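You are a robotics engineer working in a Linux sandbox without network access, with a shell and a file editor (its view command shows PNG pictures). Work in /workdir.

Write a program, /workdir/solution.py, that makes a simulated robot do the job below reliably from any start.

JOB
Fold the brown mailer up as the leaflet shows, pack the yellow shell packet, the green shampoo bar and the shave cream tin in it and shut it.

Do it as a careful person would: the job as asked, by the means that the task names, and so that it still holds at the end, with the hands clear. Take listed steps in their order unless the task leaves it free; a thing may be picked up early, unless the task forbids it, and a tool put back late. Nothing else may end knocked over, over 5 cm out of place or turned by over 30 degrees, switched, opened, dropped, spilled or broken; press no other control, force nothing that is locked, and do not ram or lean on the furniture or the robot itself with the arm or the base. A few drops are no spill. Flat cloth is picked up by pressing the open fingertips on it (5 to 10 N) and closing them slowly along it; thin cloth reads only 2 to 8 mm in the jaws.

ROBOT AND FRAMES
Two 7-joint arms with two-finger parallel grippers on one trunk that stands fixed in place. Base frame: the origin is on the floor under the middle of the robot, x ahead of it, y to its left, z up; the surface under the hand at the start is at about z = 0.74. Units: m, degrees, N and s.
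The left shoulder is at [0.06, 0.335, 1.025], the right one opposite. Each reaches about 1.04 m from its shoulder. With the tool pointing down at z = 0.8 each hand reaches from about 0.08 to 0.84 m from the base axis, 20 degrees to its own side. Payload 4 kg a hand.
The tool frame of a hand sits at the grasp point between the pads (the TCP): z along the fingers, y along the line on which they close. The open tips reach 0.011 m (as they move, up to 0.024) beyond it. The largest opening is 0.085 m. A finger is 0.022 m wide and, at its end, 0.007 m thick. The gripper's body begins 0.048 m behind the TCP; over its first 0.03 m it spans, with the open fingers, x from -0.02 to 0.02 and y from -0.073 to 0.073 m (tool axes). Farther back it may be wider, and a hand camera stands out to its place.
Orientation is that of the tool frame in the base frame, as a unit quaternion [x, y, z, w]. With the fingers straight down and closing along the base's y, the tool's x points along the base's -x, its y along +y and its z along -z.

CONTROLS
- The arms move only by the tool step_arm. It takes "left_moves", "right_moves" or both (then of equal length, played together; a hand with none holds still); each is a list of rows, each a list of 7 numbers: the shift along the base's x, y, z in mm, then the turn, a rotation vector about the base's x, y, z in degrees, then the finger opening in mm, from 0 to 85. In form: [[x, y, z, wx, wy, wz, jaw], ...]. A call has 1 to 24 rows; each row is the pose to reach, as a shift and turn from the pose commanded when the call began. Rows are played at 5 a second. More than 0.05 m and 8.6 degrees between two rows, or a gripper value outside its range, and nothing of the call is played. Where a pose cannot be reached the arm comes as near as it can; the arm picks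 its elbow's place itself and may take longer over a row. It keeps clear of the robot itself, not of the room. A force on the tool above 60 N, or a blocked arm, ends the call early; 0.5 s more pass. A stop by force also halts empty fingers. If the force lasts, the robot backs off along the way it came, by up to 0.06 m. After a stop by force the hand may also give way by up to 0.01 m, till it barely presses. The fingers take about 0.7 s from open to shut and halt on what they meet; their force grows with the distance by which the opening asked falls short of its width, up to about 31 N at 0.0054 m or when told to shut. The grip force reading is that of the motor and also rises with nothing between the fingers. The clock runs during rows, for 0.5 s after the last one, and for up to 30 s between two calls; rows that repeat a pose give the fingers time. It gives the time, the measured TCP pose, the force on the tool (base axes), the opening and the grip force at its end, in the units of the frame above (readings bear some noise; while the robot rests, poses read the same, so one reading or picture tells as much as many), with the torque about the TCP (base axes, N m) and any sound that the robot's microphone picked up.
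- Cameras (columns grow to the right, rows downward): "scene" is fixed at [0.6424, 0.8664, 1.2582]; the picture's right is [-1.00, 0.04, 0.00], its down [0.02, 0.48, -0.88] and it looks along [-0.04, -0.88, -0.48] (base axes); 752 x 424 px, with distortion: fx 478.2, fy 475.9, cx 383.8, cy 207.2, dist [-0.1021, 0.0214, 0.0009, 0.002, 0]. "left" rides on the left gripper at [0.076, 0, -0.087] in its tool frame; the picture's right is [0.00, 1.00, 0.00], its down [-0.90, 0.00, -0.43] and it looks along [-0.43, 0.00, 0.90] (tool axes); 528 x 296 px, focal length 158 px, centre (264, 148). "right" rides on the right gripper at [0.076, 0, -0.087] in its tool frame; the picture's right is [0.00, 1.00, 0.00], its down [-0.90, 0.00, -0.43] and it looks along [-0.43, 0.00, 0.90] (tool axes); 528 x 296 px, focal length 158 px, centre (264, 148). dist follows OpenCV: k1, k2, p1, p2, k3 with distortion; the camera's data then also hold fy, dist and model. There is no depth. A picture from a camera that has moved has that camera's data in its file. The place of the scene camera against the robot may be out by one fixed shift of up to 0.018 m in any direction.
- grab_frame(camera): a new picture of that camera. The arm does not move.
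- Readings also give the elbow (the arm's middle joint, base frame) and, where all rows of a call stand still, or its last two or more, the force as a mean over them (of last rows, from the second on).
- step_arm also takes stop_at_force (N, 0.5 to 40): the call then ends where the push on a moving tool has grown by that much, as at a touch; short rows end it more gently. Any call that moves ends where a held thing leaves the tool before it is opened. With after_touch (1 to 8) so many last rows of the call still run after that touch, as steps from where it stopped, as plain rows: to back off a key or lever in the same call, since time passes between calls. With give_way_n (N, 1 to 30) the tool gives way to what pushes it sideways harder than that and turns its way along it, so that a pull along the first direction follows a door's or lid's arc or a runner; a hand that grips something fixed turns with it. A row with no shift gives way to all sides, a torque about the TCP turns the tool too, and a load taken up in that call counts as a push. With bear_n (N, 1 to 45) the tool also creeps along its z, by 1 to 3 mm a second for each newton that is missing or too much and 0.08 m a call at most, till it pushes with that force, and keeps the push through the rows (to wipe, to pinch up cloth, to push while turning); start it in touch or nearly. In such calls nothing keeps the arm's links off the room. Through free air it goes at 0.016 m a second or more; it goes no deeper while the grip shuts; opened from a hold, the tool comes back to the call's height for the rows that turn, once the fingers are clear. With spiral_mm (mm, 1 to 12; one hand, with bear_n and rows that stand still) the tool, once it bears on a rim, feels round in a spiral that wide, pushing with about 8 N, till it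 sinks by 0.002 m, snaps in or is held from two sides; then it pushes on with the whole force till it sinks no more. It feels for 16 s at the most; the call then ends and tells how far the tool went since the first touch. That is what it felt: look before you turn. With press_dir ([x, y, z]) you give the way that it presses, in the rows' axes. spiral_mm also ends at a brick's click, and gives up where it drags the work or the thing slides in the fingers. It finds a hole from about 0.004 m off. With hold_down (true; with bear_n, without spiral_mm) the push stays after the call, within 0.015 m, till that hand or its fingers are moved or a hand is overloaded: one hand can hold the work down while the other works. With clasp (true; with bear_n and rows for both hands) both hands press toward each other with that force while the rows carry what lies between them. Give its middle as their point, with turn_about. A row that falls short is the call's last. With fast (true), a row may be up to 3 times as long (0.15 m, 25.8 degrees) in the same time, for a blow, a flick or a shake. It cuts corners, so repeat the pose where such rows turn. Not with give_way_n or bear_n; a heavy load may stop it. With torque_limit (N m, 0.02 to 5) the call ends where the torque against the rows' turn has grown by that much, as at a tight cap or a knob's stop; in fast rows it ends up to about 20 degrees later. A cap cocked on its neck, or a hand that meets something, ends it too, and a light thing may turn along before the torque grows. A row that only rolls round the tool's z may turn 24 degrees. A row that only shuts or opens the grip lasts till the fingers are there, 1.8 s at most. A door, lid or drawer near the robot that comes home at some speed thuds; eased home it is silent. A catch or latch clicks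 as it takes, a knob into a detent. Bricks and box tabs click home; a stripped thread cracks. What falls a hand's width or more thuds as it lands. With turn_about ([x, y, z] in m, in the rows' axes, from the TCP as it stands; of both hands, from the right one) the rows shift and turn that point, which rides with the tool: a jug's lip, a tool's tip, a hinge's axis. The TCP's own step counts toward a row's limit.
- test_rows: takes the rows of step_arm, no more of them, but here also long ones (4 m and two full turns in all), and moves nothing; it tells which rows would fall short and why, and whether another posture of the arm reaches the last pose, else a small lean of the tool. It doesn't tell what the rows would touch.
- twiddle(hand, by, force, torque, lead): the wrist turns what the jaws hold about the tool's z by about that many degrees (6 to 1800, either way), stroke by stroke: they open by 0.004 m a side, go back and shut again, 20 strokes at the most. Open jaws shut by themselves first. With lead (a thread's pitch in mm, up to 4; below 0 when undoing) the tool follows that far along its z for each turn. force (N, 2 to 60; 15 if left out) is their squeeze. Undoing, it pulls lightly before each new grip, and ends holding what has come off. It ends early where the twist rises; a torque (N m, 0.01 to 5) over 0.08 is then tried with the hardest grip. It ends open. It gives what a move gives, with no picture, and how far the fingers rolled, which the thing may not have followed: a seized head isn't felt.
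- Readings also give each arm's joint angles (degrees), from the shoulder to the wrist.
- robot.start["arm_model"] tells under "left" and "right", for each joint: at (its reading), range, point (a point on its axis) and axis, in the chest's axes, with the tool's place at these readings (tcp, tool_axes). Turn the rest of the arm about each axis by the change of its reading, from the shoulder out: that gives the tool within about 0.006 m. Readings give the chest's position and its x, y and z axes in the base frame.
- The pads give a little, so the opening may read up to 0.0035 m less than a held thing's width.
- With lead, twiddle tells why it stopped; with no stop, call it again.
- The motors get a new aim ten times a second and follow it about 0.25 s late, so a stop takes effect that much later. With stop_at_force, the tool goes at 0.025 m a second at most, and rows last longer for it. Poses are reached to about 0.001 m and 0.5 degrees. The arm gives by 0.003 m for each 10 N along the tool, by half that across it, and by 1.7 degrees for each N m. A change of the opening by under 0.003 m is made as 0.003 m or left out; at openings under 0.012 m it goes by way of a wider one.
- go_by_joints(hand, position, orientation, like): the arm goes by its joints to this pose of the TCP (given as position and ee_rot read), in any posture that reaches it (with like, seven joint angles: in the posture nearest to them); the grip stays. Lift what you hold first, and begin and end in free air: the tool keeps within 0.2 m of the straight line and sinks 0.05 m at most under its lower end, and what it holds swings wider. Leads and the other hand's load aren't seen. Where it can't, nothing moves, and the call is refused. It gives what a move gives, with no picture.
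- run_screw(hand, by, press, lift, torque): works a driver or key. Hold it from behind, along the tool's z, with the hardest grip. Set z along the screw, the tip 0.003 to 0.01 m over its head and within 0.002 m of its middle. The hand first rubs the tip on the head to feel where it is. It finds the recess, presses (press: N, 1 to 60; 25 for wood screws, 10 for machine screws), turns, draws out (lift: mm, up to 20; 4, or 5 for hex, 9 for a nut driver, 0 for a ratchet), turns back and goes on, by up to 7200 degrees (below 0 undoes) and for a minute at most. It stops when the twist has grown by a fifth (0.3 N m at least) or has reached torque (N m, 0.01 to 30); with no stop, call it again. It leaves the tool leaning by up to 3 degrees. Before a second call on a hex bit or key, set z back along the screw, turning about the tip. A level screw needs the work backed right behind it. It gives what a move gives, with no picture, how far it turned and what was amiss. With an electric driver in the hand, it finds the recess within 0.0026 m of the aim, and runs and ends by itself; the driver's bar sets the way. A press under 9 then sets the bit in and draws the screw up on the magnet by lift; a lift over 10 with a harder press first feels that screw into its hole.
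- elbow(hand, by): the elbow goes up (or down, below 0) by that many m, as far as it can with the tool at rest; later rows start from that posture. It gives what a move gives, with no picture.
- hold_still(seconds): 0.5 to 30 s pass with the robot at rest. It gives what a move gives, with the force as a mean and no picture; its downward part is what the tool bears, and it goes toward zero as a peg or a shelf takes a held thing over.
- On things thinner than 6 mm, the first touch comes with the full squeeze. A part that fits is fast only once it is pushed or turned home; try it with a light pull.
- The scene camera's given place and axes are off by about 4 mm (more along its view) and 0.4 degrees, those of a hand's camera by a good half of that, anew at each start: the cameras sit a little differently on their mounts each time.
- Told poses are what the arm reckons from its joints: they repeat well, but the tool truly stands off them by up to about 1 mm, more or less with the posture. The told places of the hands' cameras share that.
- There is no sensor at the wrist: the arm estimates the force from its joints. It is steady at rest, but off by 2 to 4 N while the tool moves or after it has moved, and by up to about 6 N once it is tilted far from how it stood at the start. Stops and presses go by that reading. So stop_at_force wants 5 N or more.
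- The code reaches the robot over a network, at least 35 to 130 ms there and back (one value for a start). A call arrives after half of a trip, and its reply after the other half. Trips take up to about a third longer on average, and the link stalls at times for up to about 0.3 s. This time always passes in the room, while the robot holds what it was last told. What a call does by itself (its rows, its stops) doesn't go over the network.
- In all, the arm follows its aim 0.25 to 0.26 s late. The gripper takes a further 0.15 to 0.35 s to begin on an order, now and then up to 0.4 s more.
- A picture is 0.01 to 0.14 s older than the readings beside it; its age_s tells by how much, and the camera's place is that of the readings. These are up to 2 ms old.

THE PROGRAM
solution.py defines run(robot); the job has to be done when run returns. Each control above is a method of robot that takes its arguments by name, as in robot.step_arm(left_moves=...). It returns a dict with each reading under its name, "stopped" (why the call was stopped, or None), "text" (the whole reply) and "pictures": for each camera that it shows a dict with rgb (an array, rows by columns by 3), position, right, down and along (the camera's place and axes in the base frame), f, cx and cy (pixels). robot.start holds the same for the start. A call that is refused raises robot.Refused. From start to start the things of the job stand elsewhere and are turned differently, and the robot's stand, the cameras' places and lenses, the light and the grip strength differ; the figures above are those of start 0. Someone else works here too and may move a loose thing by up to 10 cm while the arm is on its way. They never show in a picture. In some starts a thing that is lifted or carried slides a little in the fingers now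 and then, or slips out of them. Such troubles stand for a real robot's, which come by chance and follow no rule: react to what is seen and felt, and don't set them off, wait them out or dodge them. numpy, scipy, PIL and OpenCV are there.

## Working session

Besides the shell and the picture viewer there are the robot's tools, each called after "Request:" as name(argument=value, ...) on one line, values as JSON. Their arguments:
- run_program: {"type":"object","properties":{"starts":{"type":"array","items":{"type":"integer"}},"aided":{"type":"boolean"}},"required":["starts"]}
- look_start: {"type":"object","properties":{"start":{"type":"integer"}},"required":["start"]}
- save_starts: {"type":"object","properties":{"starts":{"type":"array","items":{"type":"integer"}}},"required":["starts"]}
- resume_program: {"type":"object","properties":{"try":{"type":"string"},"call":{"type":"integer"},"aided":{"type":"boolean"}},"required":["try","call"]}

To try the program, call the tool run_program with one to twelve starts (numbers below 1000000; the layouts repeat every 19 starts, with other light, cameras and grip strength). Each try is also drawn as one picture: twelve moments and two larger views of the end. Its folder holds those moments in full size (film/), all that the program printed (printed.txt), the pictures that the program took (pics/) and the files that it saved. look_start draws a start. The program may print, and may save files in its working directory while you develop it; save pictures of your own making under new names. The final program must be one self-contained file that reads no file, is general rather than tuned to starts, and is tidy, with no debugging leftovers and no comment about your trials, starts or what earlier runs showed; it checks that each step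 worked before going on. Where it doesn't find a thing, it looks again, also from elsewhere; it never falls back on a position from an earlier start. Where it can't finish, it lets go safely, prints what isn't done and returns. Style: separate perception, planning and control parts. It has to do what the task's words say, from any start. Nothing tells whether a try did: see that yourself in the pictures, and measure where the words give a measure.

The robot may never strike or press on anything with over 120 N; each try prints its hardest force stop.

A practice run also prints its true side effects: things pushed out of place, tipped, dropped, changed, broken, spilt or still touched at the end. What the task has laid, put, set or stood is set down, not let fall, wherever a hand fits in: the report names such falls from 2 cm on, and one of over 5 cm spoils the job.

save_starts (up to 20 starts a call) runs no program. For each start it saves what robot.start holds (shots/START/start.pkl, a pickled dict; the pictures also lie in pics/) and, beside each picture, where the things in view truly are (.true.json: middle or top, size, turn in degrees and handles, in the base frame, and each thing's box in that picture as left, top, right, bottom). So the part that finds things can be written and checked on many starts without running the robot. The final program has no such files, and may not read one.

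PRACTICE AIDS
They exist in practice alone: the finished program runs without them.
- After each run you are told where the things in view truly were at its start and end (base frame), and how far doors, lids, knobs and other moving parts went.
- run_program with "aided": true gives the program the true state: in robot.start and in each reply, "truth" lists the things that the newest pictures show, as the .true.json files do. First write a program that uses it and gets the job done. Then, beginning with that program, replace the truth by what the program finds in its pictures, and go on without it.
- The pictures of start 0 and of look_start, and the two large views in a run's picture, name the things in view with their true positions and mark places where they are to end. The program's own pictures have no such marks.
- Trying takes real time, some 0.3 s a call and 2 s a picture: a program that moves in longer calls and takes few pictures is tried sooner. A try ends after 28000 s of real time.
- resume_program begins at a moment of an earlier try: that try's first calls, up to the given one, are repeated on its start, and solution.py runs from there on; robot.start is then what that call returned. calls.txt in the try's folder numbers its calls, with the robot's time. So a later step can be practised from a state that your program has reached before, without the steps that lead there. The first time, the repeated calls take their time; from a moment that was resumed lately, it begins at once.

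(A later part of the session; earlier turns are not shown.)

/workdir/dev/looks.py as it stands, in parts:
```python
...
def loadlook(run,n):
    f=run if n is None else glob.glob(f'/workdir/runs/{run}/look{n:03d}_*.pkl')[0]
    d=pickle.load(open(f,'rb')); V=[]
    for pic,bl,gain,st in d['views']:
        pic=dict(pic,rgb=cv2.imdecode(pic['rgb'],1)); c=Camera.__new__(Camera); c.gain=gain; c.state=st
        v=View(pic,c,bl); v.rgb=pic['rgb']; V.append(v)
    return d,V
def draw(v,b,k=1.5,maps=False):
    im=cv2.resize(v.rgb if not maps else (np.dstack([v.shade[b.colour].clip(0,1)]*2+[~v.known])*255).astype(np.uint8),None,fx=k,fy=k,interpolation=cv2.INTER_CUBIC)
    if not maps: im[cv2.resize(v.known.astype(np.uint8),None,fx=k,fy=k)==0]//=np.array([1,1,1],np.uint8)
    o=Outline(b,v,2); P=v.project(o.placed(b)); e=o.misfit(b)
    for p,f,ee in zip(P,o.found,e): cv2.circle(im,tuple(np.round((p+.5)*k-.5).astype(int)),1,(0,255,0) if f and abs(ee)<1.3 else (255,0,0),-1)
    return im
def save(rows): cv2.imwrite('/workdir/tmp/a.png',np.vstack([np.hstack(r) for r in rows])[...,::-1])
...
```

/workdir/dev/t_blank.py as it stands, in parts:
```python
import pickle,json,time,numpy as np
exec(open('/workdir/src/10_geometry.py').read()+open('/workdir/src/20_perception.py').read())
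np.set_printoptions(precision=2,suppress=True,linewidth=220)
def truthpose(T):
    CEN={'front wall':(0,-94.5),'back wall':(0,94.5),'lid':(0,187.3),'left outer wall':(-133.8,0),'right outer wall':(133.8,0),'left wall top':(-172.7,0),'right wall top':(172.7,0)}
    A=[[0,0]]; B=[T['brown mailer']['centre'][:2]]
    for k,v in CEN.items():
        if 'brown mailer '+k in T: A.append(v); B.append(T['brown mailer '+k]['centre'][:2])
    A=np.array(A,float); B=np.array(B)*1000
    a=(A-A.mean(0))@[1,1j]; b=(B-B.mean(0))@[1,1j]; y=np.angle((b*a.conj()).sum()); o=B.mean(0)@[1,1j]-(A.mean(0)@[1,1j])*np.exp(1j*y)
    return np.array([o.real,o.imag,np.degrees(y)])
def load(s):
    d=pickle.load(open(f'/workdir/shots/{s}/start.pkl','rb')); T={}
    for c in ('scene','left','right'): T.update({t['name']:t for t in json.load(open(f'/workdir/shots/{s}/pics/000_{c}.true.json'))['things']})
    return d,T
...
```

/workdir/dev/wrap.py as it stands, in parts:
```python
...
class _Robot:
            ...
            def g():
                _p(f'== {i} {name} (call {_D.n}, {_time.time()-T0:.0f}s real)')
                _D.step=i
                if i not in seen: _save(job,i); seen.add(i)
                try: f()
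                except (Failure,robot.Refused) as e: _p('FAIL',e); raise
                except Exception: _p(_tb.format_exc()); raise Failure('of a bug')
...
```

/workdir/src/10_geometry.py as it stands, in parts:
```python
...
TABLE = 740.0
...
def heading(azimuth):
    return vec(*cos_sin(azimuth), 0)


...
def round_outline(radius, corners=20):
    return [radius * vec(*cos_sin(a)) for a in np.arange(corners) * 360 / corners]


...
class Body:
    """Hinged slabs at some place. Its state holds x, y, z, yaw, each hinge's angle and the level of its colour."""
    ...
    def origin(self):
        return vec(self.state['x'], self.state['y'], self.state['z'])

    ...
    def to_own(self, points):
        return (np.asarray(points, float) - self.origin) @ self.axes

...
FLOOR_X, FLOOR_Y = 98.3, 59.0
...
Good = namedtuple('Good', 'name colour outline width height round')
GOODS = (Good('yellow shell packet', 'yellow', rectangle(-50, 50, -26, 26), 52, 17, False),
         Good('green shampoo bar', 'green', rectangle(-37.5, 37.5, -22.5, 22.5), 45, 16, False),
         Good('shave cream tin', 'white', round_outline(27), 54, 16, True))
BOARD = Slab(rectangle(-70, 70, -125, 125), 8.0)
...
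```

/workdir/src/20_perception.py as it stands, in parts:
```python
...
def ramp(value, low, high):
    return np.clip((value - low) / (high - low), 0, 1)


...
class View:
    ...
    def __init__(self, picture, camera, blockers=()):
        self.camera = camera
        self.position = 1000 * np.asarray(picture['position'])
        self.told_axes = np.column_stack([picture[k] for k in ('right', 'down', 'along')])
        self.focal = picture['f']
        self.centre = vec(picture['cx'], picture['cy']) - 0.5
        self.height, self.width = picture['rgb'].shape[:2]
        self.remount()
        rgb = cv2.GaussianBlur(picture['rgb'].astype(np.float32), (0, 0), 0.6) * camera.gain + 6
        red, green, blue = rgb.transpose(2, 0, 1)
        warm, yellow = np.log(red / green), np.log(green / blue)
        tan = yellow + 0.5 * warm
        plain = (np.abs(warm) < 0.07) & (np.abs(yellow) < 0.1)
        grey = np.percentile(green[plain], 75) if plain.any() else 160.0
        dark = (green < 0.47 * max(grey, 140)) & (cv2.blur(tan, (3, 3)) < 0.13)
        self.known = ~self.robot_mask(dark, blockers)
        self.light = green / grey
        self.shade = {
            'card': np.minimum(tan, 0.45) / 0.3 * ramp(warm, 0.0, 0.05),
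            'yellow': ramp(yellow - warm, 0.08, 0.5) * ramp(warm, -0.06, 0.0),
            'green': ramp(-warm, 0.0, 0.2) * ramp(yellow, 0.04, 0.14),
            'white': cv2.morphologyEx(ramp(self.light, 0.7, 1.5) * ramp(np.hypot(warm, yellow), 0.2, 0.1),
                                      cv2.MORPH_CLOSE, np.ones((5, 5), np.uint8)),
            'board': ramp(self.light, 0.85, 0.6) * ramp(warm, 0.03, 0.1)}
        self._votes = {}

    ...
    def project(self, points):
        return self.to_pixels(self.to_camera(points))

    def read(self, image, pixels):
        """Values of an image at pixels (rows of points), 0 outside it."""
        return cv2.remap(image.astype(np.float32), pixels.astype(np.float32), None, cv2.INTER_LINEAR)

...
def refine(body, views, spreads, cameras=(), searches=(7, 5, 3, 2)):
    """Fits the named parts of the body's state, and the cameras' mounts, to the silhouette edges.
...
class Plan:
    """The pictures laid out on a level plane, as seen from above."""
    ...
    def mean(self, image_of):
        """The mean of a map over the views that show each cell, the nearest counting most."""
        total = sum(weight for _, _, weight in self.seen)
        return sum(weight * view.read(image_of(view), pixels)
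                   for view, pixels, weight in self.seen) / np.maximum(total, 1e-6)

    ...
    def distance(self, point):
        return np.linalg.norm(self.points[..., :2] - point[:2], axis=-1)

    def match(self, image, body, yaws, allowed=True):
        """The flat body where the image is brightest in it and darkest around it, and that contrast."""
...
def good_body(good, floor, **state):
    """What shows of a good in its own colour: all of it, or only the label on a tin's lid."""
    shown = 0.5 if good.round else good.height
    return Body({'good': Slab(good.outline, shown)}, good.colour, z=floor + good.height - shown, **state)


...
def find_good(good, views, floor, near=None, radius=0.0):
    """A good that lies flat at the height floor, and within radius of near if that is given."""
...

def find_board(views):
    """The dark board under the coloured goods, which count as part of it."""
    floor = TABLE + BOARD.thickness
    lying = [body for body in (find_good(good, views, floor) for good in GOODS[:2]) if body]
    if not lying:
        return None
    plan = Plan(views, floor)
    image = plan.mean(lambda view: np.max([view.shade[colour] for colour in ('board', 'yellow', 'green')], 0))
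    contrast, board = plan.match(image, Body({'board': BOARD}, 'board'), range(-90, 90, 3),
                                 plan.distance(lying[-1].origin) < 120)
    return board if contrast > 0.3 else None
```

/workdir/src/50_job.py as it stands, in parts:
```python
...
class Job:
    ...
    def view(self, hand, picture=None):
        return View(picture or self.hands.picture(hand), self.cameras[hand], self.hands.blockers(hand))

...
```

```bash
cd /workdir; cat > tmp/g1.py <<'E'
import sys; sys.path.insert(0,'dev'); sys.argv=sys.argv[:1]
from looks import *
rows=[]
for run,n in (('045_start12',55),('045_start0',52)):
    d,V=loadlook(run,n); v=V[0]; g=GOODS[2]; t=d['things'][g.name]; c=np.array(t['centre'])*1000
    b=good_body(g,c[2]-8,x=c[0],y=c[1]); print(d['args'],c)
    a,k=d['args']; floor=a[0]
    plan=Plan([v],floor+g.height); image=plan.mean(lambda view:view.shade['white'])
    con,body=plan.match(image,good_body(g,floor),[0],plan.distance(a[1])<a[2]); body.state['level']=min(1.2*image[plan.distance(body.origin)<18].mean(),1.0)
    print(con,body.origin,body.state['level'])
    f=refine(body,[v],{'x':10,'y':10},searches=(5,3,2)); print(f.agreement,f.count,f.body.origin)
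    rows.append([draw(v,b,1.3),draw(v,b,1.3,True)])
save(rows)
E
python3 tmp/g1.py
```

```text
((748.0, array([ 671.6, -267.4,  763.5]), 130), {}) [ 670. -268.  756.]
0.4643521308898926 [ 670.  -266.   763.5] 0.7028623039569329
0.4864864864864865 36 [ 671.7 -268.8  763.5]
((776.0, array([460. , 158.9, 740. ]), 75), {}) [461. 160. 784.]
0.0669589638710022 [463.  157.  791.5] 0.1037060483909904
0.3125 25 [465.4 156.7 791.5]
```

View /workdir/tmp/a.png

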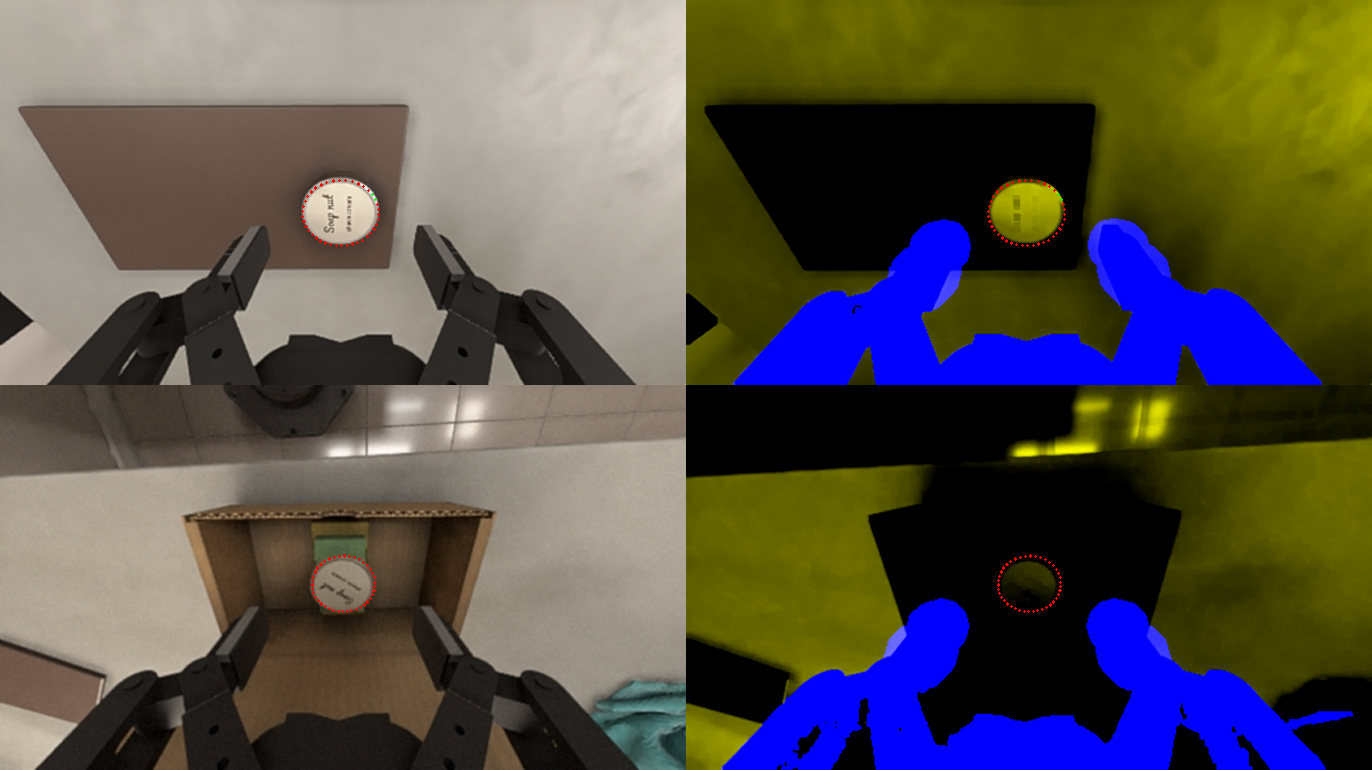

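```bash
cd /workdir; ls runs/045_start12 | grep -v look | head -40; cat runs/045_start12/printed.txt | head; cat > tmp/g2.py <<'E'
import sys,glob; sys.path.insert(0,'dev'); sys.argv=sys.argv[:1]
from looks import *
for f in sorted(glob.glob('runs/04[45]*/look*_good.pkl')):
    d=pickle.load(open(f,'rb'))
    if d['good']!='shave cream tin' or len(d['views'])>1 or 'shave cream tin' not in d['things']: continue
    d,V=loadlook(f,None); v=V[0]; t=d['things'][d['good']]; c=np.array(t['centre'])*1000+[0,0,8]
    rgb=cv2.GaussianBlur(v.rgb.astype(np.float32),(0,0),.6)*v.camera.gain+6; r,g,b=rgb.transpose(2,0,1); warm,yel=np.log(r/g),np.log(g/b)
    def ring(im,R): 
        p=v.project(c+np.array([R*heading(a) for a in range(0,360,10)])); return np.median(v.read(im,p[None]))
    if abs(d['args'][0][0]-748)>1 and abs(d['args'][0][0]-776)>1: continue
    if d['args'][0][0]==748 and c[2]>770: continue
    print(f[5:-9],'dist %.0f'%np.linalg.norm(v.origin-c),'light',' '.join('%.2f'%ring(v.light,R) for R in (20,22,23,24,25,26,27,28,31,36)),'w/y in %.2f %.2f out %.2f %.2f'%(ring(warm,20),ring(yel,20),ring(warm,34),ring(yel,34)))
E
python3 tmp/g2.py
```

```text
calls.txt
film
film.png
log.txt
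pics
printed.txt
solution.py
state00.pkl
state01.pkl
state02.pkl
state03.pkl
state04.pkl
state05.pkl
state06.pkl
state07.pkl
state08.pkl
state09.pkl
state10.pkl
state11.pkl
state12.pkl
Trying to pack the green shampoo bar: what was carried has left the fingers.
Trying to pack the shave cream tin: the shave cream tin has gone from its place.
Trying to pack the shave cream tin: the shave cream tin has gone from its place.
Trying to pack the shave cream tin: the shave cream tin has gone from its place.
Trying to pack the shave cream tin: the shave cream tin has gone from its place.
Not done: pack the shave cream tin; fold the tuck flap in; fold the left wing in; fold the right wing in; shut the lid.
044_start1/look046 dist 258 light 1.40 1.40 1.38 1.29 1.14 0.96 0.69 0.50 0.42 0.47 w/y in -0.01 0.02 out 0.14 0.04
044_start1/look047 dist 197 light 1.37 1.37 1.34 1.21 1.06 0.89 0.66 0.44 0.42 0.46 w/y in -0.00 0.02 out 0.17 0.07
044_start1/look048 dist 258 light 1.40 1.40 1.38 1.28 1.13 0.95 0.68 0.49 0.43 0.47 w/y in -0.01 0.02 out 0.15 0.04
044_start1/look049 dist 198 light 1.37 1.37 1.33 1.20 1.06 0.93 0.67 0.45 0.43 0.46 w/y in -0.00 0.02 out 0.17 0.07
044_start1/look050 dist 258 light 1.39 1.40 1.37 1.27 1.13 0.92 0.68 0.49 0.42 0.46 w/y in -0.00 0.02 out 0.15 0.04
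044_start1/look051 dist 197 light 1.37 1.37 1.33 1.20 1.06 0.92 0.66 0.45 0.42 0.46 w/y in -0.00 0.02 out 0.17 0.07
044_start1/look052 dist 258 light 1.40 1.40 1.37 1.28 1.14 0.95 0.69 0.49 0.43 0.47 w/y in -0.01 0.02 out 0.15 0.04
044_start1/look053 dist 198 light 1.37 1.36 1.32 1.19 1.06 0.90 0.66 0.47 0.43 0.45 w/y in -0.00 0.02 out 0.16 0.07
044_start1/look054 dist 258 light 1.40 1.40 1.38 1.30 1.15 0.97 0.72 0.50 0.43 0.46 w/y in -0.01 0.02 out 0.15 0.04
044_start1/look055 dist 198 light 1.37 1.37 1.32 1.18 1.06 0.94 0.70 0.45 0.42 0.46 w/y in -0.00 0.02 out 0.17 0.06
044_start1/look057 dist 257 light 1.40 1.40 1.38 1.29 1.14 0.97 0.70 0.50 0.43 0.46 w/y in -0.01 0.02 out 0.15 0.04
044_start1/look058 dist 361 light 0.42 0.44 0.45 0.46 0.47 0.47 0.43 0.38 0.29 0.35 w/y in 0.03 0.02 out 0.09 0.06
044_start1/look059 dist 540 light 0.20 0.20 0.20 0.20 0.20 0.20 0.19 0.19 0.20 0.20 w/y in 0.07 0.08 out 0.09 0.09
044_start1/look061 dist 258 light 1.40 1.40 1.38 1.29 1.15 0.97 0.70 0.49 0.43 0.47 w/y in -0.01 0.02 out 0.15 0.04
044_start1/look062 dist 198 light 1.37 1.37 1.32 1.21 1.07 0.93 0.67 0.46 0.42 0.46 w/y in -0.00 0.02 out 0.17 0.07
044_start1/look063 dist 258 light 1.40 1.40 1.38 1.30 1.14 0.96 0.70 0.50 0.43 0.46 w/y in -0.00 0.02 out 0.15 0.04
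044_start1/look064 dist 197 light 1.37 1.37 1.31 1.18 1.06 0.93 0.66 0.44 0.42 0.45 w/y in -0.00 0.02 out 0.17 0.07
044_start1/look065 dist 257 light 1.40 1.40 1.38 1.30 1.14 0.95 0.68 0.49 0.43 0.46 w/y in -0.01 0.02 out 0.14 0.04
044_start1/look066 dist 198 light 1.37 1.37 1.33 1.20 1.06 0.91 0.67 0.45 0.42 0.46 w/y in -0.00 0.02 out 0.17 0.07
044_start1/look067 dist 145 light 1.29 1.30 1.24 1.12 0.97 0.90 0.66 0.40 0.35 0.43 w/y in 0.01 0.03 out 0.18 0.08
044_start1/look068 dist 258 light 1.40 1.40 1.38 1.30 1.15 0.97 0.72 0.50 0.43 0.46 w/y in -0.01 0.02 out 0.15 0.04
044_start1/look069 dist 197 light 1.37 1.37 1.32 1.19 1.06 0.93 0.67 0.44 0.42 0.45 w/y in -0.00 0.02 out 0.17 0.07
044_start1/look070 dist 258 light 1.40 1.40 1.38 1.29 1.14 0.94 0.67 0.50 0.42 0.46 w/y in -0.01 0.02 out 0.15 0.04
044_start1/look071 dist 198 light 1.37 1.37 1.33 1.21 1.06 0.94 0.65 0.45 0.42 0.46 w/y in -0.00 0.02 out 0.16 0.07
044_start10/look045 dist 253 light 1.38 1.38 1.38 1.37 1.33 1.12 0.76 0.55 0.56 0.58 w/y in -0.08 0.00 out 0.11 0.03
044_start10/look046 dist 202 light 1.34 1.32 1.29 1.17 1.07 0.98 0.67 0.42 0.39 0.45 w/y in -0.02 0.02 out 0.17 0.08
044_start10/look047 dist 177 light 1.01 1.03 1.03 0.98 0.87 0.72 0.50 0.45 0.35 0.35 w/y in 0.04 0.06 out 0.18 0.10
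044_start10/look048 dist 249 light 1.36 1.35 1.34 1.30 1.20 0.96 0.65 0.47 0.47 0.50 w/y in -0.01 0.02 out 0.14 0.06
044_start10/look049 dist 201 light 1.33 1.30 1.25 1.17 1.09 0.97 0.68 0.41 0.39 0.45 w/y in -0.01 0.03 out 0.17 0.09
044_start10/look050 dist 149 light 1.23 1.23 1.12 1.04 1.00 0.96 0.59 0.36 0.36 0.41 w/y in 0.01 0.05 out 0.18 0.10
044_start10/look051 dist 248 light 1.35 1.36 1.35 1.27 1.16 0.93 0.63 0.46 0.47 0.50 w/y in -0.01 0.02 out 0.15 0.06
044_start10/look052 dist 201 light 1.34 1.30 1.26 1.16 1.10 0.95 0.66 0.40 0.40 0.45 w/y in -0.01 0.03 out 0.17 0.08
044_start10/look053 dist 149 light 1.24 1.20 1.08 1.05 1.02 0.93 0.57 0.36 0.36 0.41 w/y in 0.01 0.05 out 0.18 0.09
044_start10/look054 dist 248 light 1.35 1.34 1.33 1.28 1.18 0.99 0.63 0.47 0.48 0.50 w/y in -0.08 0.01 out 0.14 0.05
044_start10/look055 dist 201 light 1.33 1.30 1.26 1.13 1.10 0.99 0.68 0.39 0.38 0.45 w/y in -0.01 0.02 out 0.17 0.08
044_start10/look056 dist 150 light 1.23 1.18 1.07 1.05 1.01 0.94 0.69 0.36 0.36 0.41 w/y in 0.01 0.04 out 0.18 0.09
044_start10/look057 dist 248 light 1.36 1.36 1.35 1.29 1.19 1.01 0.67 0.48 0.47 0.50 w/y in -0.04 0.02 out 0.14 0.06
044_start10/look058 dist 201 light 1.33 1.29 1.25 1.13 1.08 0.98 0.60 0.40 0.39 0.46 w/y in -0.08 0.02 out 0.17 0.09
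044_start10/look059 dist 149 light 1.23 1.22 1.10 1.05 0.99 0.93 0.65 0.36 0.36 0.41 w/y in 0.01 0.05 out 0.18 0.09
044_start10/look061 dist 248 light 1.35 1.35 1.33 1.28 1.18 0.94 0.62 0.47 0.47 0.49 w/y in -0.01 0.02 out 0.15 0.06
044_start10/look062 dist 201 light 1.33 1.30 1.24 1.13 1.09 0.98 0.67 0.39 0.40 0.45 w/y in -0.06 0.03 out 0.17 0.09
044_start10/look063 dist 149 light 1.23 1.18 1.07 1.03 1.01 0.95 0.66 0.36 0.36 0.40 w/y in 0.00 0.04 out 0.18 0.10
044_start10/look064 dist 249 light 1.35 1.35 1.34 1.28 1.16 0.92 0.61 0.47 0.47 0.50 w/y in -0.07 0.02 out 0.14 0.05
044_start10/look065 dist 201 light 1.33 1.31 1.26 1.15 1.09 0.97 0.65 0.40 0.39 0.45 w/y in -0.01 0.03 out 0.17 0.08
044_start10/look066 dist 150 light 1.23 1.24 1.12 1.04 1.01 0.94 0.65 0.35 0.36 0.41 w/y in 0.01 0.05 out 0.18 0.10
044_start10/look067 dist 248 light 1.35 1.35 1.35 1.29 1.19 0.97 0.63 0.48 0.47 0.50 w/y in -0.01 0.02 out 0.14 0.06
044_start10/look068 dist 202 light 1.33 1.31 1.26 1.14 1.09 0.98 0.66 0.40 0.39 0.45 w/y in -0.00 0.03 out 0.17 0.08
044_start10/look069 dist 150 light 1.23 1.22 1.09 1.04 0.96 0.94 0.68 0.35 0.36 0.41 w/y in 0.01 0.05 out 0.18 0.09
044_start10/look070 dist 248 light 1.35 1.35 1.35 1.30 1.18 1.00 0.63 0.46 0.47 0.50 w/y in -0.02 0.02 out 0.15 0.06
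044_start10/look071 dist 201 light 1.33 1.30 1.24 1.17 1.10 0.97 0.62 0.38 0.39 0.46 w/y in -0.01 0.02 out 0.17 0.09
044_start10/look072 dist 149 light 1.24 1.25 1.09 1.04 1.00 0.96 0.68 0.37 0.36 0.41 w/y in 0.01 0.04 out 0.18 0.09
044_start10/look073 dist 248 light 1.36 1.36 1.35 1.30 1.21 0.93 0.63 0.46 0.46 0.50 w/y in -0.01 0.02 out 0.15 0.05
044_start10/look074 dist 201 light 1.33 1.30 1.26 1.15 1.08 0.96 0.61 0.41 0.39 0.45 w/y in -0.01 0.03 out 0.17 0.09
044_start10/look075 dist 149 light 1.24 1.21 1.07 1.05 1.03 0.95 0.64 0.36 0.36 0.41 w/y in 0.01 0.05 out 0.18 0.09
044_start10/look077 dist 249 light 1.35 1.35 1.34 1.28 1.21 0.96 0.61 0.47 0.47 0.50 w/y in -0.01 0.02 out 0.14 0.06
044_start10/look078 dist 201 light 1.33 1.29 1.25 1.15 1.10 0.95 0.64 0.38 0.38 0.45 w/y in -0.05 0.03 out 0.17 0.08
044_start10/look079 dist 149 light 1.23 1.22 1.08 1.04 1.01 0.94 0.73 0.36 0.36 0.41 w/y in 0.01 0.05 out 0.19 0.09
044_start10/look080 dist 249 light 1.35 1.35 1.34 1.27 1.16 0.91 0.62 0.45 0.47 0.50 w/y in -0.01 0.02 out 0.15 0.06
044_start10/look081 dist 201 light 1.33 1.30 1.26 1.14 1.11 0.97 0.63 0.41 0.38 0.45 w/y in -0.00 0.03 out 0.17 0.09
044_start10/look082 dist 149 light 1.24 1.22 1.07 1.03 1.02 0.94 0.65 0.35 0.36 0.41 w/y in 0.01 0.05 out 0.18 0.09
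044_start10/look083 dist 248 light 1.35 1.35 1.34 1.28 1.17 0.92 0.61 0.46 0.47 0.50 w/y in -0.01 0.02 out 0.14 0.05
044_start10/look084 dist 201 light 1.32 1.29 1.25 1.16 1.09 0.94 0.63 0.40 0.38 0.45 w/y in -0.00 0.03 out 0.17 0.08
044_start10/look085 dist 149 light 1.24 1.23 1.07 1.04 1.01 0.93 0.64 0.36 0.36 0.40 w/y in 0.01 0.04 out 0.18 0.10
044_start10/look086 dist 249 light 1.35 1.35 1.34 1.29 1.22 0.96 0.60 0.46 0.47 0.49 w/y in -0.01 0.02 out 0.14 0.06
044_start10/look087 dist 201 light 1.33 1.31 1.24 1.15 1.06 0.97 0.66 0.38 0.38 0.45 w/y in -0.00 0.03 out 0.17 0.08
044_start10/look088 dist 149 light 1.23 1.21 1.07 1.04 1.03 0.95 0.67 0.36 0.36 0.41 w/y in 0.01 0.04 out 0.18 0.09
044_start10/look089 dist 249 light 1.35 1.35 1.34 1.27 1.18 0.96 0.63 0.46 0.46 0.50 w/y in -0.01 0.02 out 0.15 0.06
044_start10/look090 dist 201 light 1.33 1.29 1.23 1.14 1.06 0.98 0.63 0.38 0.38 0.45 w/y in -0.04 0.03 out 0.17 0.08
044_start10/look091 dist 149 light 1.23 1.20 1.08 1.05 1.02 0.94 0.70 0.36 0.36 0.40 w/y in 0.01 0.04 out 0.18 0.09
044_start12/look049 dist 261 light 1.34 1.34 1.33 1.30 1.21 1.05 0.80 0.59 0.47 0.49 w/y in 0.00 0.02 out 0.13 0.05
044_start12/look050 dist 198 light 1.28 1.27 1.25 1.16 1.03 0.85 0.64 0.45 0.40 0.43 w/y in 0.01 0.03 out 0.16 0.07
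044_start12/look051 dist 261 light 1.34 1.34 1.34 1.30 1.21 1.02 0.76 0.57 0.47 0.49 w/y in 0.00 0.02 out 0.13 0.05
044_start12/look052 dist 197 light 1.28 1.28 1.25 1.18 1.05 0.89 0.64 0.45 0.40 0.43 w/y in 0.01 0.03 out 0.16 0.07
044_start12/look053 dist 145 light 1.10 1.12 1.08 0.99 0.94 0.78 0.52 0.37 0.36 0.40 w/y in 0.02 0.04 out 0.17 0.08
044_start12/look054 dist 261 light 1.33 1.33 1.33 1.31 1.23 1.10 0.82 0.61 0.47 0.49 w/y in 0.00 0.02 out 0.13 0.05
044_start12/look055 dist 197 light 1.28 1.28 1.24 1.15 1.01 0.86 0.64 0.46 0.40 0.43 w/y in 0.01 0.03 out 0.16 0.07
044_start12/look056 dist 145 light 1.12 1.13 1.07 0.99 0.92 0.76 0.48 0.38 0.36 0.40 w/y in 0.02 0.04 out 0.17 0.08
044_start12/look057 dist 261 light 1.34 1.34 1.34 1.31 1.23 1.06 0.81 0.59 0.47 0.49 w/y in 0.00 0.02 out 0.13 0.05
044_start12/look058 dist 197 light 1.28 1.28 1.26 1.16 1.03 0.86 0.63 0.46 0.40 0.43 w/y in 0.01 0.03 out 0.16 0.07
044_start12/look059 dist 261 light 1.30 1.29 1.29 1.27 1.20 1.05 0.81 0.61 0.47 0.49 w/y in -0.05 -0.01 out 0.13 0.05
044_start12/look060 dist 197 light 1.28 1.28 1.26 1.16 1.04 0.86 0.61 0.44 0.40 0.43 w/y in 0.01 0.03 out 0.16 0.07
044_start12/look061 dist 145 light 1.11 1.14 1.10 1.00 0.93 0.77 0.50 0.37 0.36 0.40 w/y in 0.02 0.04 out 0.17 0.08
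044_start12/look063 dist 260 light 1.34 1.34 1.34 1.31 1.24 1.07 0.82 0.61 0.47 0.49 w/y in 0.00 0.02 out 0.13 0.05
044_start12/look064 dist 197 light 1.28 1.28 1.25 1.16 1.04 0.87 0.63 0.44 0.40 0.43 w/y in 0.01 0.03 out 0.15 0.07
044_start12/look065 dist 145 light 1.12 1.13 1.09 1.01 0.92 0.78 0.52 0.37 0.36 0.40 w/y in 0.02 0.04 out 0.17 0.08
044_start12/look066 dist 261 light 1.33 1.33 1.32 1.29 1.21 1.02 0.77 0.57 0.47 0.49 w/y in 0.00 0.02 out 0.13 0.05
044_start12/look067 dist 196 light 1.28 1.28 1.25 1.17 1.03 0.86 0.62 0.44 0.40 0.43 w/y in 0.01 0.03 out 0.16 0.07
044_start12/look068 dist 261 light 1.34 1.34 1.34 1.32 1.23 1.03 0.79 0.57 0.47 0.49 w/y in 0.00 0.02 out 0.13 0.05
044_start12/look069 dist 197 light 1.28 1.28 1.25 1.16 1.02 0.84 0.62 0.45 0.40 0.44 w/y in 0.01 0.03 out 0.16 0.07
044_start12/look070 dist 146 light 1.12 1.14 1.09 1.01 0.92 0.76 0.49 0.37 0.36 0.40 w/y in 0.02 0.04 out 0.17 0.08
044_start12/look071 dist 261 light 1.34 1.34 1.35 1.33 1.25 1.07 0.84 0.62 0.47 0.50 w/y in 0.00 0.02 out 0.13 0.05
044_start12/look072 dist 197 light 1.28 1.28 1.25 1.17 1.04 0.88 0.65 0.47 0.40 0.44 w/y in 0.01 0.03 out 0.15 0.07
044_start12/look073 dist 145 light 1.12 1.14 1.07 0.99 0.92 0.77 0.50 0.37 0.36 0.40 w/y in 0.02 0.04 out 0.17 0.08
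044_start12/look074 dist 261 light 1.34 1.34 1.33 1.32 1.23 1.07 0.82 0.62 0.47 0.49 w/y in 0.00 0.02 out 0.13 0.05
044_start12/look075 dist 197 light 1.28 1.28 1.25 1.14 1.02 0.84 0.62 0.45 0.40 0.43 w/y in 0.01 0.03 out 0.15 0.07
044_start12/look076 dist 145 light 1.12 1.13 1.08 1.00 0.93 0.77 0.51 0.38 0.36 0.40 w/y in 0.02 0.04 out 0.16 0.08
044_start12/look078 dist 261 light 1.34 1.34 1.34 1.32 1.22 1.07 0.81 0.61 0.47 0.49 w/y in 0.00 0.02 out 0.13 0.05
044_start12/look079 dist 197 light 1.28 1.28 1.26 1.15 1.03 0.86 0.65 0.46 0.40 0.43 w/y in 0.01 0.03 out 0.15 0.07
044_start12/look080 dist 262 light 1.34 1.34 1.34 1.31 1.23 1.04 0.79 0.59 0.47 0.49 w/y in 0.00 0.02 out 0.13 0.05
044_start12/look081 dist 196 light 1.28 1.28 1.25 1.14 1.01 0.84 0.61 0.44 0.40 0.43 w/y in 0.01 0.03 out 0.15 0.07
044_start12/look082 dist 261 light 1.34 1.35 1.33 1.32 1.23 1.04 0.80 0.60 0.47 0.49 w/y in 0.00 0.02 out 0.14 0.05
044_start12/look083 dist 197 light 1.28 1.28 1.25 1.17 1.03 0.84 0.61 0.45 0.40 0.43 w/y in 0.01 0.03 out 0.15 0.07
044_start12/look084 dist 261 light 1.34 1.34 1.34 1.32 1.24 1.05 0.81 0.59 0.47 0.49 w/y in 0.00 0.02 out 0.14 0.05
044_start12/look085 dist 197 light 1.28 1.28 1.26 1.18 1.05 0.88 0.62 0.44 0.40 0.43 w/y in 0.01 0.03 out 0.16 0.07
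044_start12/look086 dist 145 light 1.12 1.13 1.08 0.99 0.93 0.77 0.52 0.37 0.36 0.40 w/y in 0.02 0.04 out 0.17 0.08
044_start12/look087 dist 261 light 1.34 1.34 1.34 1.32 1.22 1.07 0.82 0.61 0.47 0.49 w/y in 0.00 0.02 out 0.13 0.05
044_start12/look088 dist 196 light 1.28 1.28 1.26 1.15 1.03 0.84 0.61 0.43 0.40 0.43 w/y in 0.01 0.03 out 0.16 0.07
044_start12/look089 dist 145 light 1.12 1.13 1.09 0.99 0.92 0.78 0.52 0.37 0.36 0.40 w/y in 0.02 0.04 out 0.17 0.08
044_start7/look047 dist 259 light 1.26 1.26 1.26 1.25 1.21 1.07 0.86 0.69 0.50 0.51 w/y in -0.04 -0.04 out 0.12 0.04
044_start7/look048 dist 193 light 1.20 1.18 1.16 1.09 0.97 0.82 0.64 0.48 0.39 0.41 w/y in -0.03 0.03 out 0.15 0.07
044_start7/look049 dist 260 light 1.33 1.31 1.30 1.29 1.23 1.08 0.86 0.68 0.50 0.51 w/y in -0.02 0.01 out 0.13 0.05
044_start7/look050 dist 193 light 1.21 1.19 1.17 1.11 1.00 0.85 0.65 0.49 0.39 0.41 w/y in 0.01 0.03 out 0.15 0.07
044_start7/look051 dist 259 light 1.28 1.28 1.27 1.26 1.22 1.07 0.87 0.68 0.50 0.51 w/y in -0.04 -0.03 out 0.12 0.04
044_start7/look052 dist 193 light 1.19 1.18 1.17 1.10 1.00 0.84 0.65 0.49 0.40 0.42 w/y in -0.04 0.03 out 0.15 0.07
044_start7/look053 dist 260 light 1.20 1.20 1.20 1.20 1.17 1.06 0.88 0.69 0.50 0.51 w/y in -0.04 -0.07 out 0.12 0.04
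044_start7/look054 dist 193 light 1.17 1.16 1.15 1.09 0.98 0.83 0.65 0.49 0.40 0.42 w/y in -0.04 0.01 out 0.15 0.07
044_start7/look055 dist 259 light 1.25 1.25 1.25 1.24 1.19 1.06 0.87 0.68 0.50 0.52 w/y in -0.04 -0.04 out 0.13 0.04
044_start7/look056 dist 193 light 1.20 1.19 1.17 1.10 0.99 0.85 0.68 0.50 0.39 0.42 w/y in 0.01 0.03 out 0.15 0.07
044_start7/look058 dist 259 light 1.16 1.16 1.16 1.15 1.13 1.04 0.86 0.68 0.49 0.51 w/y in -0.04 -0.07 out 0.12 0.04
044_start7/look059 dist 363 light 0.49 0.49 0.49 0.49 0.49 0.49 0.49 0.49 0.45 0.37 w/y in 0.02 0.02 out 0.03 0.01
044_start7/look060 dist 519 light 0.20 0.19 0.19 0.19 0.19 0.19 0.19 0.20 0.21 0.21 w/y in 0.19 0.29 out 0.18 0.29
044_start7/look068 dist 258 light 1.31 1.31 1.31 1.29 1.23 1.08 0.86 0.67 0.49 0.52 w/y in -0.04 -0.01 out 0.12 0.05
044_start7/look069 dist 193 light 1.22 1.21 1.20 1.13 1.04 0.88 0.68 0.52 0.40 0.42 w/y in 0.01 0.03 out 0.16 0.07
044_start7/look070 dist 258 light 1.21 1.21 1.21 1.20 1.17 1.04 0.85 0.66 0.50 0.52 w/y in -0.04 -0.07 out 0.12 0.05
044_start7/look071 dist 192 light 1.22 1.21 1.19 1.12 1.00 0.83 0.65 0.49 0.40 0.42 w/y in 0.01 0.03 out 0.16 0.07
044_start7/look072 dist 259 light 1.28 1.28 1.28 1.28 1.22 1.09 0.87 0.68 0.50 0.52 w/y in -0.04 -0.02 out 0.12 0.04
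044_start7/look073 dist 192 light 1.18 1.17 1.16 1.12 1.01 0.86 0.68 0.51 0.40 0.42 w/y in -0.04 -0.00 out 0.15 0.07
044_start7/look074 dist 259 light 1.23 1.23 1.23 1.23 1.19 1.09 0.88 0.68 0.49 0.52 w/y in -0.04 -0.06 out 0.12 0.04
044_start7/look075 dist 193 light 1.22 1.21 1.19 1.12 1.01 0.84 0.66 0.50 0.40 0.42 w/y in -0.03 0.03 out 0.15 0.07
044_start7/look076 dist 259 light 1.22 1.22 1.22 1.21 1.18 1.07 0.88 0.69 0.50 0.52 w/y in -0.04 -0.07 out 0.13 0.05
044_start7/look077 dist 192 light 1.16 1.16 1.15 1.10 1.00 0.84 0.67 0.51 0.40 0.42 w/y in -0.04 -0.01 out 0.15 0.06
045_start0/look047 dist 247 light 1.34 1.33 1.32 1.26 1.16 0.97 0.74 0.57 0.48 0.51 w/y in -0.02 0.00 out 0.14 0.06
045_start0/look048 dist 197 light 1.26 1.24 1.20 1.11 0.98 0.80 0.62 0.48 0.41 0.43 w/y in -0.01 0.02 out 0.18 0.09
045_start0/look049 dist 143 light 1.08 1.09 1.06 0.97 0.87 0.77 0.57 0.41 0.37 0.40 w/y in 0.01 0.04 out 0.17 0.09
045_start0/look052 dist 175 light 0.78 0.76 0.70 0.64 0.61 0.55 0.50 0.44 0.34 0.36 w/y in 0.03 0.06 out 0.15 0.27
045_start0/look059 dist 176 light 0.81 0.75 0.70 0.65 0.62 0.57 0.51 0.45 0.37 0.37 w/y in 0.02 0.06 out 0.14 0.28
045_start0/look066 dist 176 light 0.81 0.78 0.71 0.65 0.60 0.56 0.47 0.42 0.36 0.38 w/y in 0.03 0.05 out 0.14 0.27
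045_start0/look073 dist 176 light 0.80 0.80 0.72 0.65 0.62 0.58 0.50 0.44 0.36 0.39 w/y in 0.03 0.05 out 0.14 0.27
045_start10/look053 dist 252 light 1.38 1.39 1.39 1.39 1.37 1.14 0.73 0.57 0.57 0.58 w/y in -0.06 0.01 out 0.10 0.03
045_start10/look054 dist 204 light 1.34 1.32 1.29 1.17 1.11 0.98 0.62 0.41 0.39 0.46 w/y in -0.03 0.02 out 0.17 0.08
045_start10/look055 dist 150 light 1.28 1.26 1.12 1.06 0.97 0.93 0.60 0.37 0.37 0.42 w/y in 0.00 0.04 out 0.18 0.09
045_start10/look058 dist 185 light 1.03 1.04 1.02 0.88 0.72 0.60 0.52 0.48 0.40 0.46 w/y in 0.02 0.04 out 0.16 0.25
045_start12/look053 dist 261 light 1.34 1.33 1.33 1.30 1.23 1.05 0.83 0.61 0.47 0.49 w/y in -0.03 0.02 out 0.13 0.05
045_start12/look054 dist 200 light 1.29 1.28 1.26 1.16 1.02 0.83 0.61 0.44 0.40 0.44 w/y in 0.01 0.03 out 0.15 0.07
045_start12/look055 dist 146 light 1.14 1.15 1.12 1.01 0.91 0.78 0.51 0.37 0.36 0.40 w/y in 0.02 0.04 out 0.16 0.08
045_start12/look057 dist 260 light 1.34 1.34 1.33 1.32 1.25 1.04 0.82 0.60 0.48 0.50 w/y in 0.00 0.02 out 0.13 0.05
045_start12/look058 dist 200 light 1.28 1.28 1.25 1.15 1.01 0.83 0.62 0.46 0.40 0.43 w/y in 0.01 0.03 out 0.16 0.07
045_start12/look059 dist 146 light 1.13 1.13 1.10 1.01 0.92 0.80 0.53 0.37 0.37 0.41 w/y in 0.02 0.04 out 0.16 0.08
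045_start12/look061 dist 261 light 1.34 1.34 1.35 1.33 1.24 1.07 0.80 0.59 0.47 0.49 w/y in 0.00 0.02 out 0.13 0.05
045_start12/look062 dist 199 light 1.29 1.29 1.26 1.18 1.05 0.86 0.64 0.46 0.40 0.44 w/y in 0.01 0.03 out 0.16 0.07
045_start12/look063 dist 146 light 1.14 1.13 1.08 1.01 0.90 0.75 0.50 0.37 0.37 0.41 w/y in 0.02 0.04 out 0.16 0.08
045_start12/look065 dist 261 light 1.34 1.34 1.33 1.31 1.24 1.09 0.83 0.63 0.47 0.49 w/y in 0.00 0.02 out 0.13 0.05
045_start12/look066 dist 199 light 1.29 1.29 1.27 1.16 1.01 0.84 0.61 0.45 0.40 0.44 w/y in 0.01 0.03 out 0.15 0.07
045_start12/look067 dist 147 light 1.14 1.14 1.11 1.02 0.92 0.76 0.52 0.38 0.37 0.40 w/y in 0.02 0.04 out 0.16 0.08
045_start16/look049 dist 276 light 1.37 1.37 1.33 1.21 1.06 0.89 0.69 0.54 0.40 0.45 w/y in 0.01 0.04 out 0.16 0.08
045_start16/look050 dist 203 light 1.43 1.43 1.40 1.27 1.10 0.90 0.64 0.47 0.41 0.48 w/y in 0.01 0.03 out 0.15 0.07
045_start16/look051 dist 150 light 1.34 1.36 1.34 1.18 1.02 0.90 0.59 0.41 0.38 0.46 w/y in 0.01 0.04 out 0.16 0.07
045_start16/look054 dist 182 light 1.05 1.04 0.97 0.89 0.76 0.68 0.60 0.53 0.52 0.55 w/y in 0.02 0.05 out 0.15 0.26
045_start3/look051 dist 265 light 1.31 1.29 1.26 1.19 1.11 0.99 0.83 0.67 0.47 0.49 w/y in -0.07 -0.08 out 0.20 0.13
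045_start3/look052 dist 199 light 1.26 1.25 1.20 1.13 1.06 0.94 0.76 0.60 0.43 0.46 w/y in -0.07 -0.09 out 0.20 0.12
045_start3/look053 dist 145 light 1.18 1.18 1.16 1.08 1.01 0.91 0.75 0.55 0.39 0.44 w/y in -0.08 -0.10 out 0.20 0.13
045_start3/look056 dist 178 light 1.00 0.97 0.91 0.86 0.80 0.70 0.63 0.54 0.46 0.48 w/y in -0.03 -0.00 out 0.09 0.21
```

```bash
cd /workdir
python3 - <<'E'
import re
p='src/10_geometry.py'; s=open(p).read()
s=s.replace("Good('shave cream tin', 'white', round_outline(27), 54, 16, True))","Good('shave cream tin', 'white', round_outline(24.7), 54, 16, True))")
open(p,'w').write(s)
p='src/20_perception.py'; s=open(p).read()
s=s.replace("""        self.shade = {
""","""        neutral = ramp(np.hypot(warm, yellow), 0.2, 0.1)
        self.shade = {
""")
s=s.replace("""cv2.morphologyEx(ramp(self.light, 0.7, 1.5) * ramp(np.hypot(warm, yellow), 0.2, 0.1),
                                      cv2.MORPH_CLOSE, np.ones((5, 5), np.uint8)),
""","""cv2.morphologyEx(ramp(self.light, 0.7, 1.5) * neutral, cv2.MORPH_CLOSE, np.ones((5, 5))),
            'grey': ramp(self.light, 0.3, 0.6) * neutral,
""")
s=s.replace('''def find_board(views):''','''def area_inside(good, view, mailer):
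    """How many square mm of a good's colour show in the mailer, where a white label looks grey."""
    plan = Plan([view], TABLE + 35)
    inside = (np.abs(mailer.to_own(plan.points)[..., :2]) < (FLOOR_X - 12, FLOOR_Y - 6)).all(-1)
    shown = plan.mean(lambda view: view.shade['grey' if good.colour == 'white' else good.colour]) > 0.4
    return (shown & inside).sum() * plan.CELL ** 2


def find_board(views):''')
open(p,'w').write(s)
E
cat > tmp/g3.py <<'E'
import sys,glob; sys.path.insert(0,'dev'); sys.argv=sys.argv[:1]
from looks import *
rows=[]; last=None; ok={}; 
for f in sorted(glob.glob('runs/04[45]*/look*_good.pkl')):
    d=pickle.load(open(f,'rb')); g=[g for g in GOODS if g.name==d['good']][0]
    if len(d['views'])>1: continue
    a,k=d['args']; t=d['things'].get(g.name)
    if a[2]==75:
        key=(f.split('/')[1],g.name)
        if key==last: continue
        last=key; d,V=loadlook(f,None); tp=d['truth']; m=Body({},None,x=tp[0],y=tp[1],yaw=tp[2])
        print(f[5:-9],g.colour,[area_inside(h,V[0],m) for h in GOODS], 'in' if t and np.linalg.norm(np.array(t['centre'][:2])*1000-tp[:2])<70 else 'OUT')
    elif g.round and t and t['centre'][2]<.76:
        d,V=loadlook(f,None); c=np.array(t['centre'])*1000
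        b=find_good(g,V,748,c,130); ok.setdefault(f.split('/')[1],[]).append(np.linalg.norm(b.origin[:2]-c[:2]) if b else 99)
for k,v in ok.items(): v=np.array(v); print(k,len(v),'miss',(v==99).sum(),'max err %.1f'%v[v<99].max())
E
python3 tmp/g3.py
cat > tmp/g4.py <<'E'
import sys; sys.path.insert(0,'dev'); import t_blank as TB, numpy as np
for s in range(19):
    d,T=TB.load(s); b=T.get('brown goods board'); tp=TB.truthpose(T)
    if not b: print(s,'none',np.round(tp)); continue
    c=np.array(b['centre'][:2])*1000; a=np.radians(b['yaw']); R=np.array([[np.cos(a),-np.sin(a)],[np.sin(a),np.cos(a)]])
    P=np.array([(x,y) for x in(-70,70) for y in(-125,125)])@R.T+c; i=P[:,1].argmax()
    print(s,'blank',np.round(tp),'board',c.round(),'leftmost',P[i].round())
E
python3 tmp/g4.py
```

```text
0 blank [491. 156. -88.] board [ 599. -325.] leftmost [ 613. -182.]
1 blank [418. 198. -70.] board [ 518. -262.] leftmost [ 629. -171.]
2 blank [530.  45. -67.] board [ 523. -339.] leftmost [ 605. -221.]
3 blank [ 435.   73. -133.] board [ 458. -313.] leftmost [ 394. -185.]
4 blank [362. 245. -86.] board [ 360. -211.] leftmost [400. -73.]
5 blank [594. 189. -35.] board [ 624. -215.] leftmost [570. -82.]
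6 blank [ 436.  178. -111.] board [ 611. -247.] leftmost [ 603. -104.]
7 blank [562. 131. -18.] board [ 654. -146.] leftmost [534. -67.]
8 blank [450. 199. -59.] board [ 432. -163.] leftmost [329. -63.]
9 blank [408. 309. -58.] board [ 430. -133.] leftmost [324. -37.]
10 blank [444. 263. -93.] board [ 517. -121.] leftmost [520.  22.]
11 blank [ 428.  175. -109.] board [ 510. -218.] leftmost [493. -76.]
12 blank [478. 144. -90.] board [ 591. -260.] leftmost [ 474. -177.]
13 blank [ 409.  266. -100.] board [ 614. -136.] leftmost [727. -47.]
14 none [471. 112. -68.]
15 blank [456. 247. -69.] board [ 480. -180.] leftmost [540. -50.]
16 blank [507.  48. -21.] board [ 526. -295.] leftmost [ 542. -153.]
17 blank [447. 290. -80.] board [ 530. -152.] leftmost [522.  -9.]
18 blank [ 442.  300. -103.] board [ 587. -139.] leftmost [626.  -1.]Traceback (most recent call last):
  File "/workdir/tmp/g3.py", line 8, in <module>
    if a[2]==75:
       ~^^^
IndexError: tuple index out of range
```

```bash
cd /workdir; sed -i 's/if a\[2\]==75:/if len(a)>2 and a[2]==75:/' tmp/g3.py; python3 tmp/g3.py
```

```text
045_start0/look040 yellow [np.float64(5211.0), np.float64(0.0), np.float64(0.0)] in
045_start0/look046 green [np.float64(1638.0), np.float64(3384.0), np.float64(0.0)] in
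045_start0/look052 white [np.float64(1287.0), np.float64(918.0), np.float64(2664.0)] in
045_start10/look046 yellow [np.float64(4662.0), np.float64(0.0), np.float64(0.0)] in
045_start10/look052 green [np.float64(1170.0), np.float64(3375.0), np.float64(0.0)] in
045_start10/look058 white [np.float64(792.0), np.float64(1116.0), np.float64(2637.0)] in
045_start12/look042 yellow [np.float64(4788.0), np.float64(0.0), np.float64(0.0)] in
045_start12/look052 green [np.float64(1107.0), np.float64(3420.0), np.float64(0.0)] in
045_start16/look042 yellow [np.float64(4779.0), np.float64(0.0), np.float64(0.0)] in
045_start16/look048 green [np.float64(1080.0), np.float64(3429.0), np.float64(0.0)] in
045_start16/look054 white [np.float64(873.0), np.float64(1152.0), np.float64(2736.0)] in
045_start3/look044 yellow [np.float64(5157.0), np.float64(0.0), np.float64(0.0)] in
045_start3/look050 green [np.float64(1089.0), np.float64(3744.0), np.float64(0.0)] in
045_start3/look056 white [np.float64(1017.0), np.float64(1044.0), np.float64(2907.0)] in
044_start1 24 miss 2 max err 1.2
044_start10 45 miss 7 max err 4.1
044_start12 39 miss 0 max err 3.3
044_start7 23 miss 9 max err 3.6
045_start0 3 miss 0 max err 1.1
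045_start10 3 miss 1 max err 2.7
045_start12 12 miss 0 max err 3.3
045_start16 3 miss 0 max err 1.4
045_start3 3 miss 0 max err 1.6
```

```bash
cd /workdir; cat > tmp/g5.py <<'E'
import sys,glob; sys.path.insert(0,'dev'); sys.argv=sys.argv[:1]
from looks import *
rows=[]; g=GOODS[2]; n={}
for f in sorted(glob.glob('runs/04[45]*/look*_good.pkl')):
    d=pickle.load(open(f,'rb')); t=d['things'].get(g.name)
    if len(d['views'])>1 or d['good']!=g.name or not t or t['centre'][2]>.76: continue
    d,V=loadlook(f,None); c=np.array(t['centre'])*1000; v=V[0]
    if find_good(g,V,748,c,130): continue
    r=f.split('/')[1]; n[r]=n.get(r,0)+1
    if n[r]>3: continue
    plan=Plan([v],764); image=plan.mean(lambda view:view.shade['white'])
    con,body=plan.match(image,good_body(g,748),[0],plan.distance(c)<130); body.state['level']=min(1.2*image[plan.distance(body.origin)<18].mean(),1.0)
    ft=refine(body,[v],{'x':10,'y':10},searches=(5,3,2)); print(f[5:-9],'dist %.0f con %.2f lev %.2f'%(np.linalg.norm(v.origin-c),con,body.state['level']),body.origin-c,'ag %.2f'%ft.agreement,ft.count)
    if n[r]==1 and len(rows)<3: rows.append([draw(v,ft.body,1.2),draw(v,ft.body,1.2,True)])
save(rows)
E
python3 tmp/g5.py
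```

```text
044_start1/look058 dist 366 con 0.08 lev 0.27 [-74.  -90.    7.5] ag 0.23 18
044_start1/look059 dist 543 con 0.11 lev 0.25 [-11.    0.    7.5] ag 0.31 23
044_start10/look045 dist 260 con 0.81 lev 1.00 [-1.   1.   7.5] ag 0.47 38
044_start10/look059 dist 156 con 0.60 lev 0.82 [0.  3.  7.5] ag 0.49 37
044_start10/look063 dist 156 con 0.59 lev 0.81 [-3.   3.   7.5] ag 0.47 34
044_start7/look053 dist 267 con 0.59 lev 0.75 [-1.   3.   7.5] ag 0.50 40
044_start7/look055 dist 267 con 0.64 lev 0.82 [-1.   0.   7.5] ag 0.48 38
044_start7/look058 dist 267 con 0.54 lev 0.69 [-1.   0.   7.5] ag 0.46 37
045_start10/look053 dist 260 con 0.83 lev 1.00 [-1.   1.   7.5] ag 0.46 37
```

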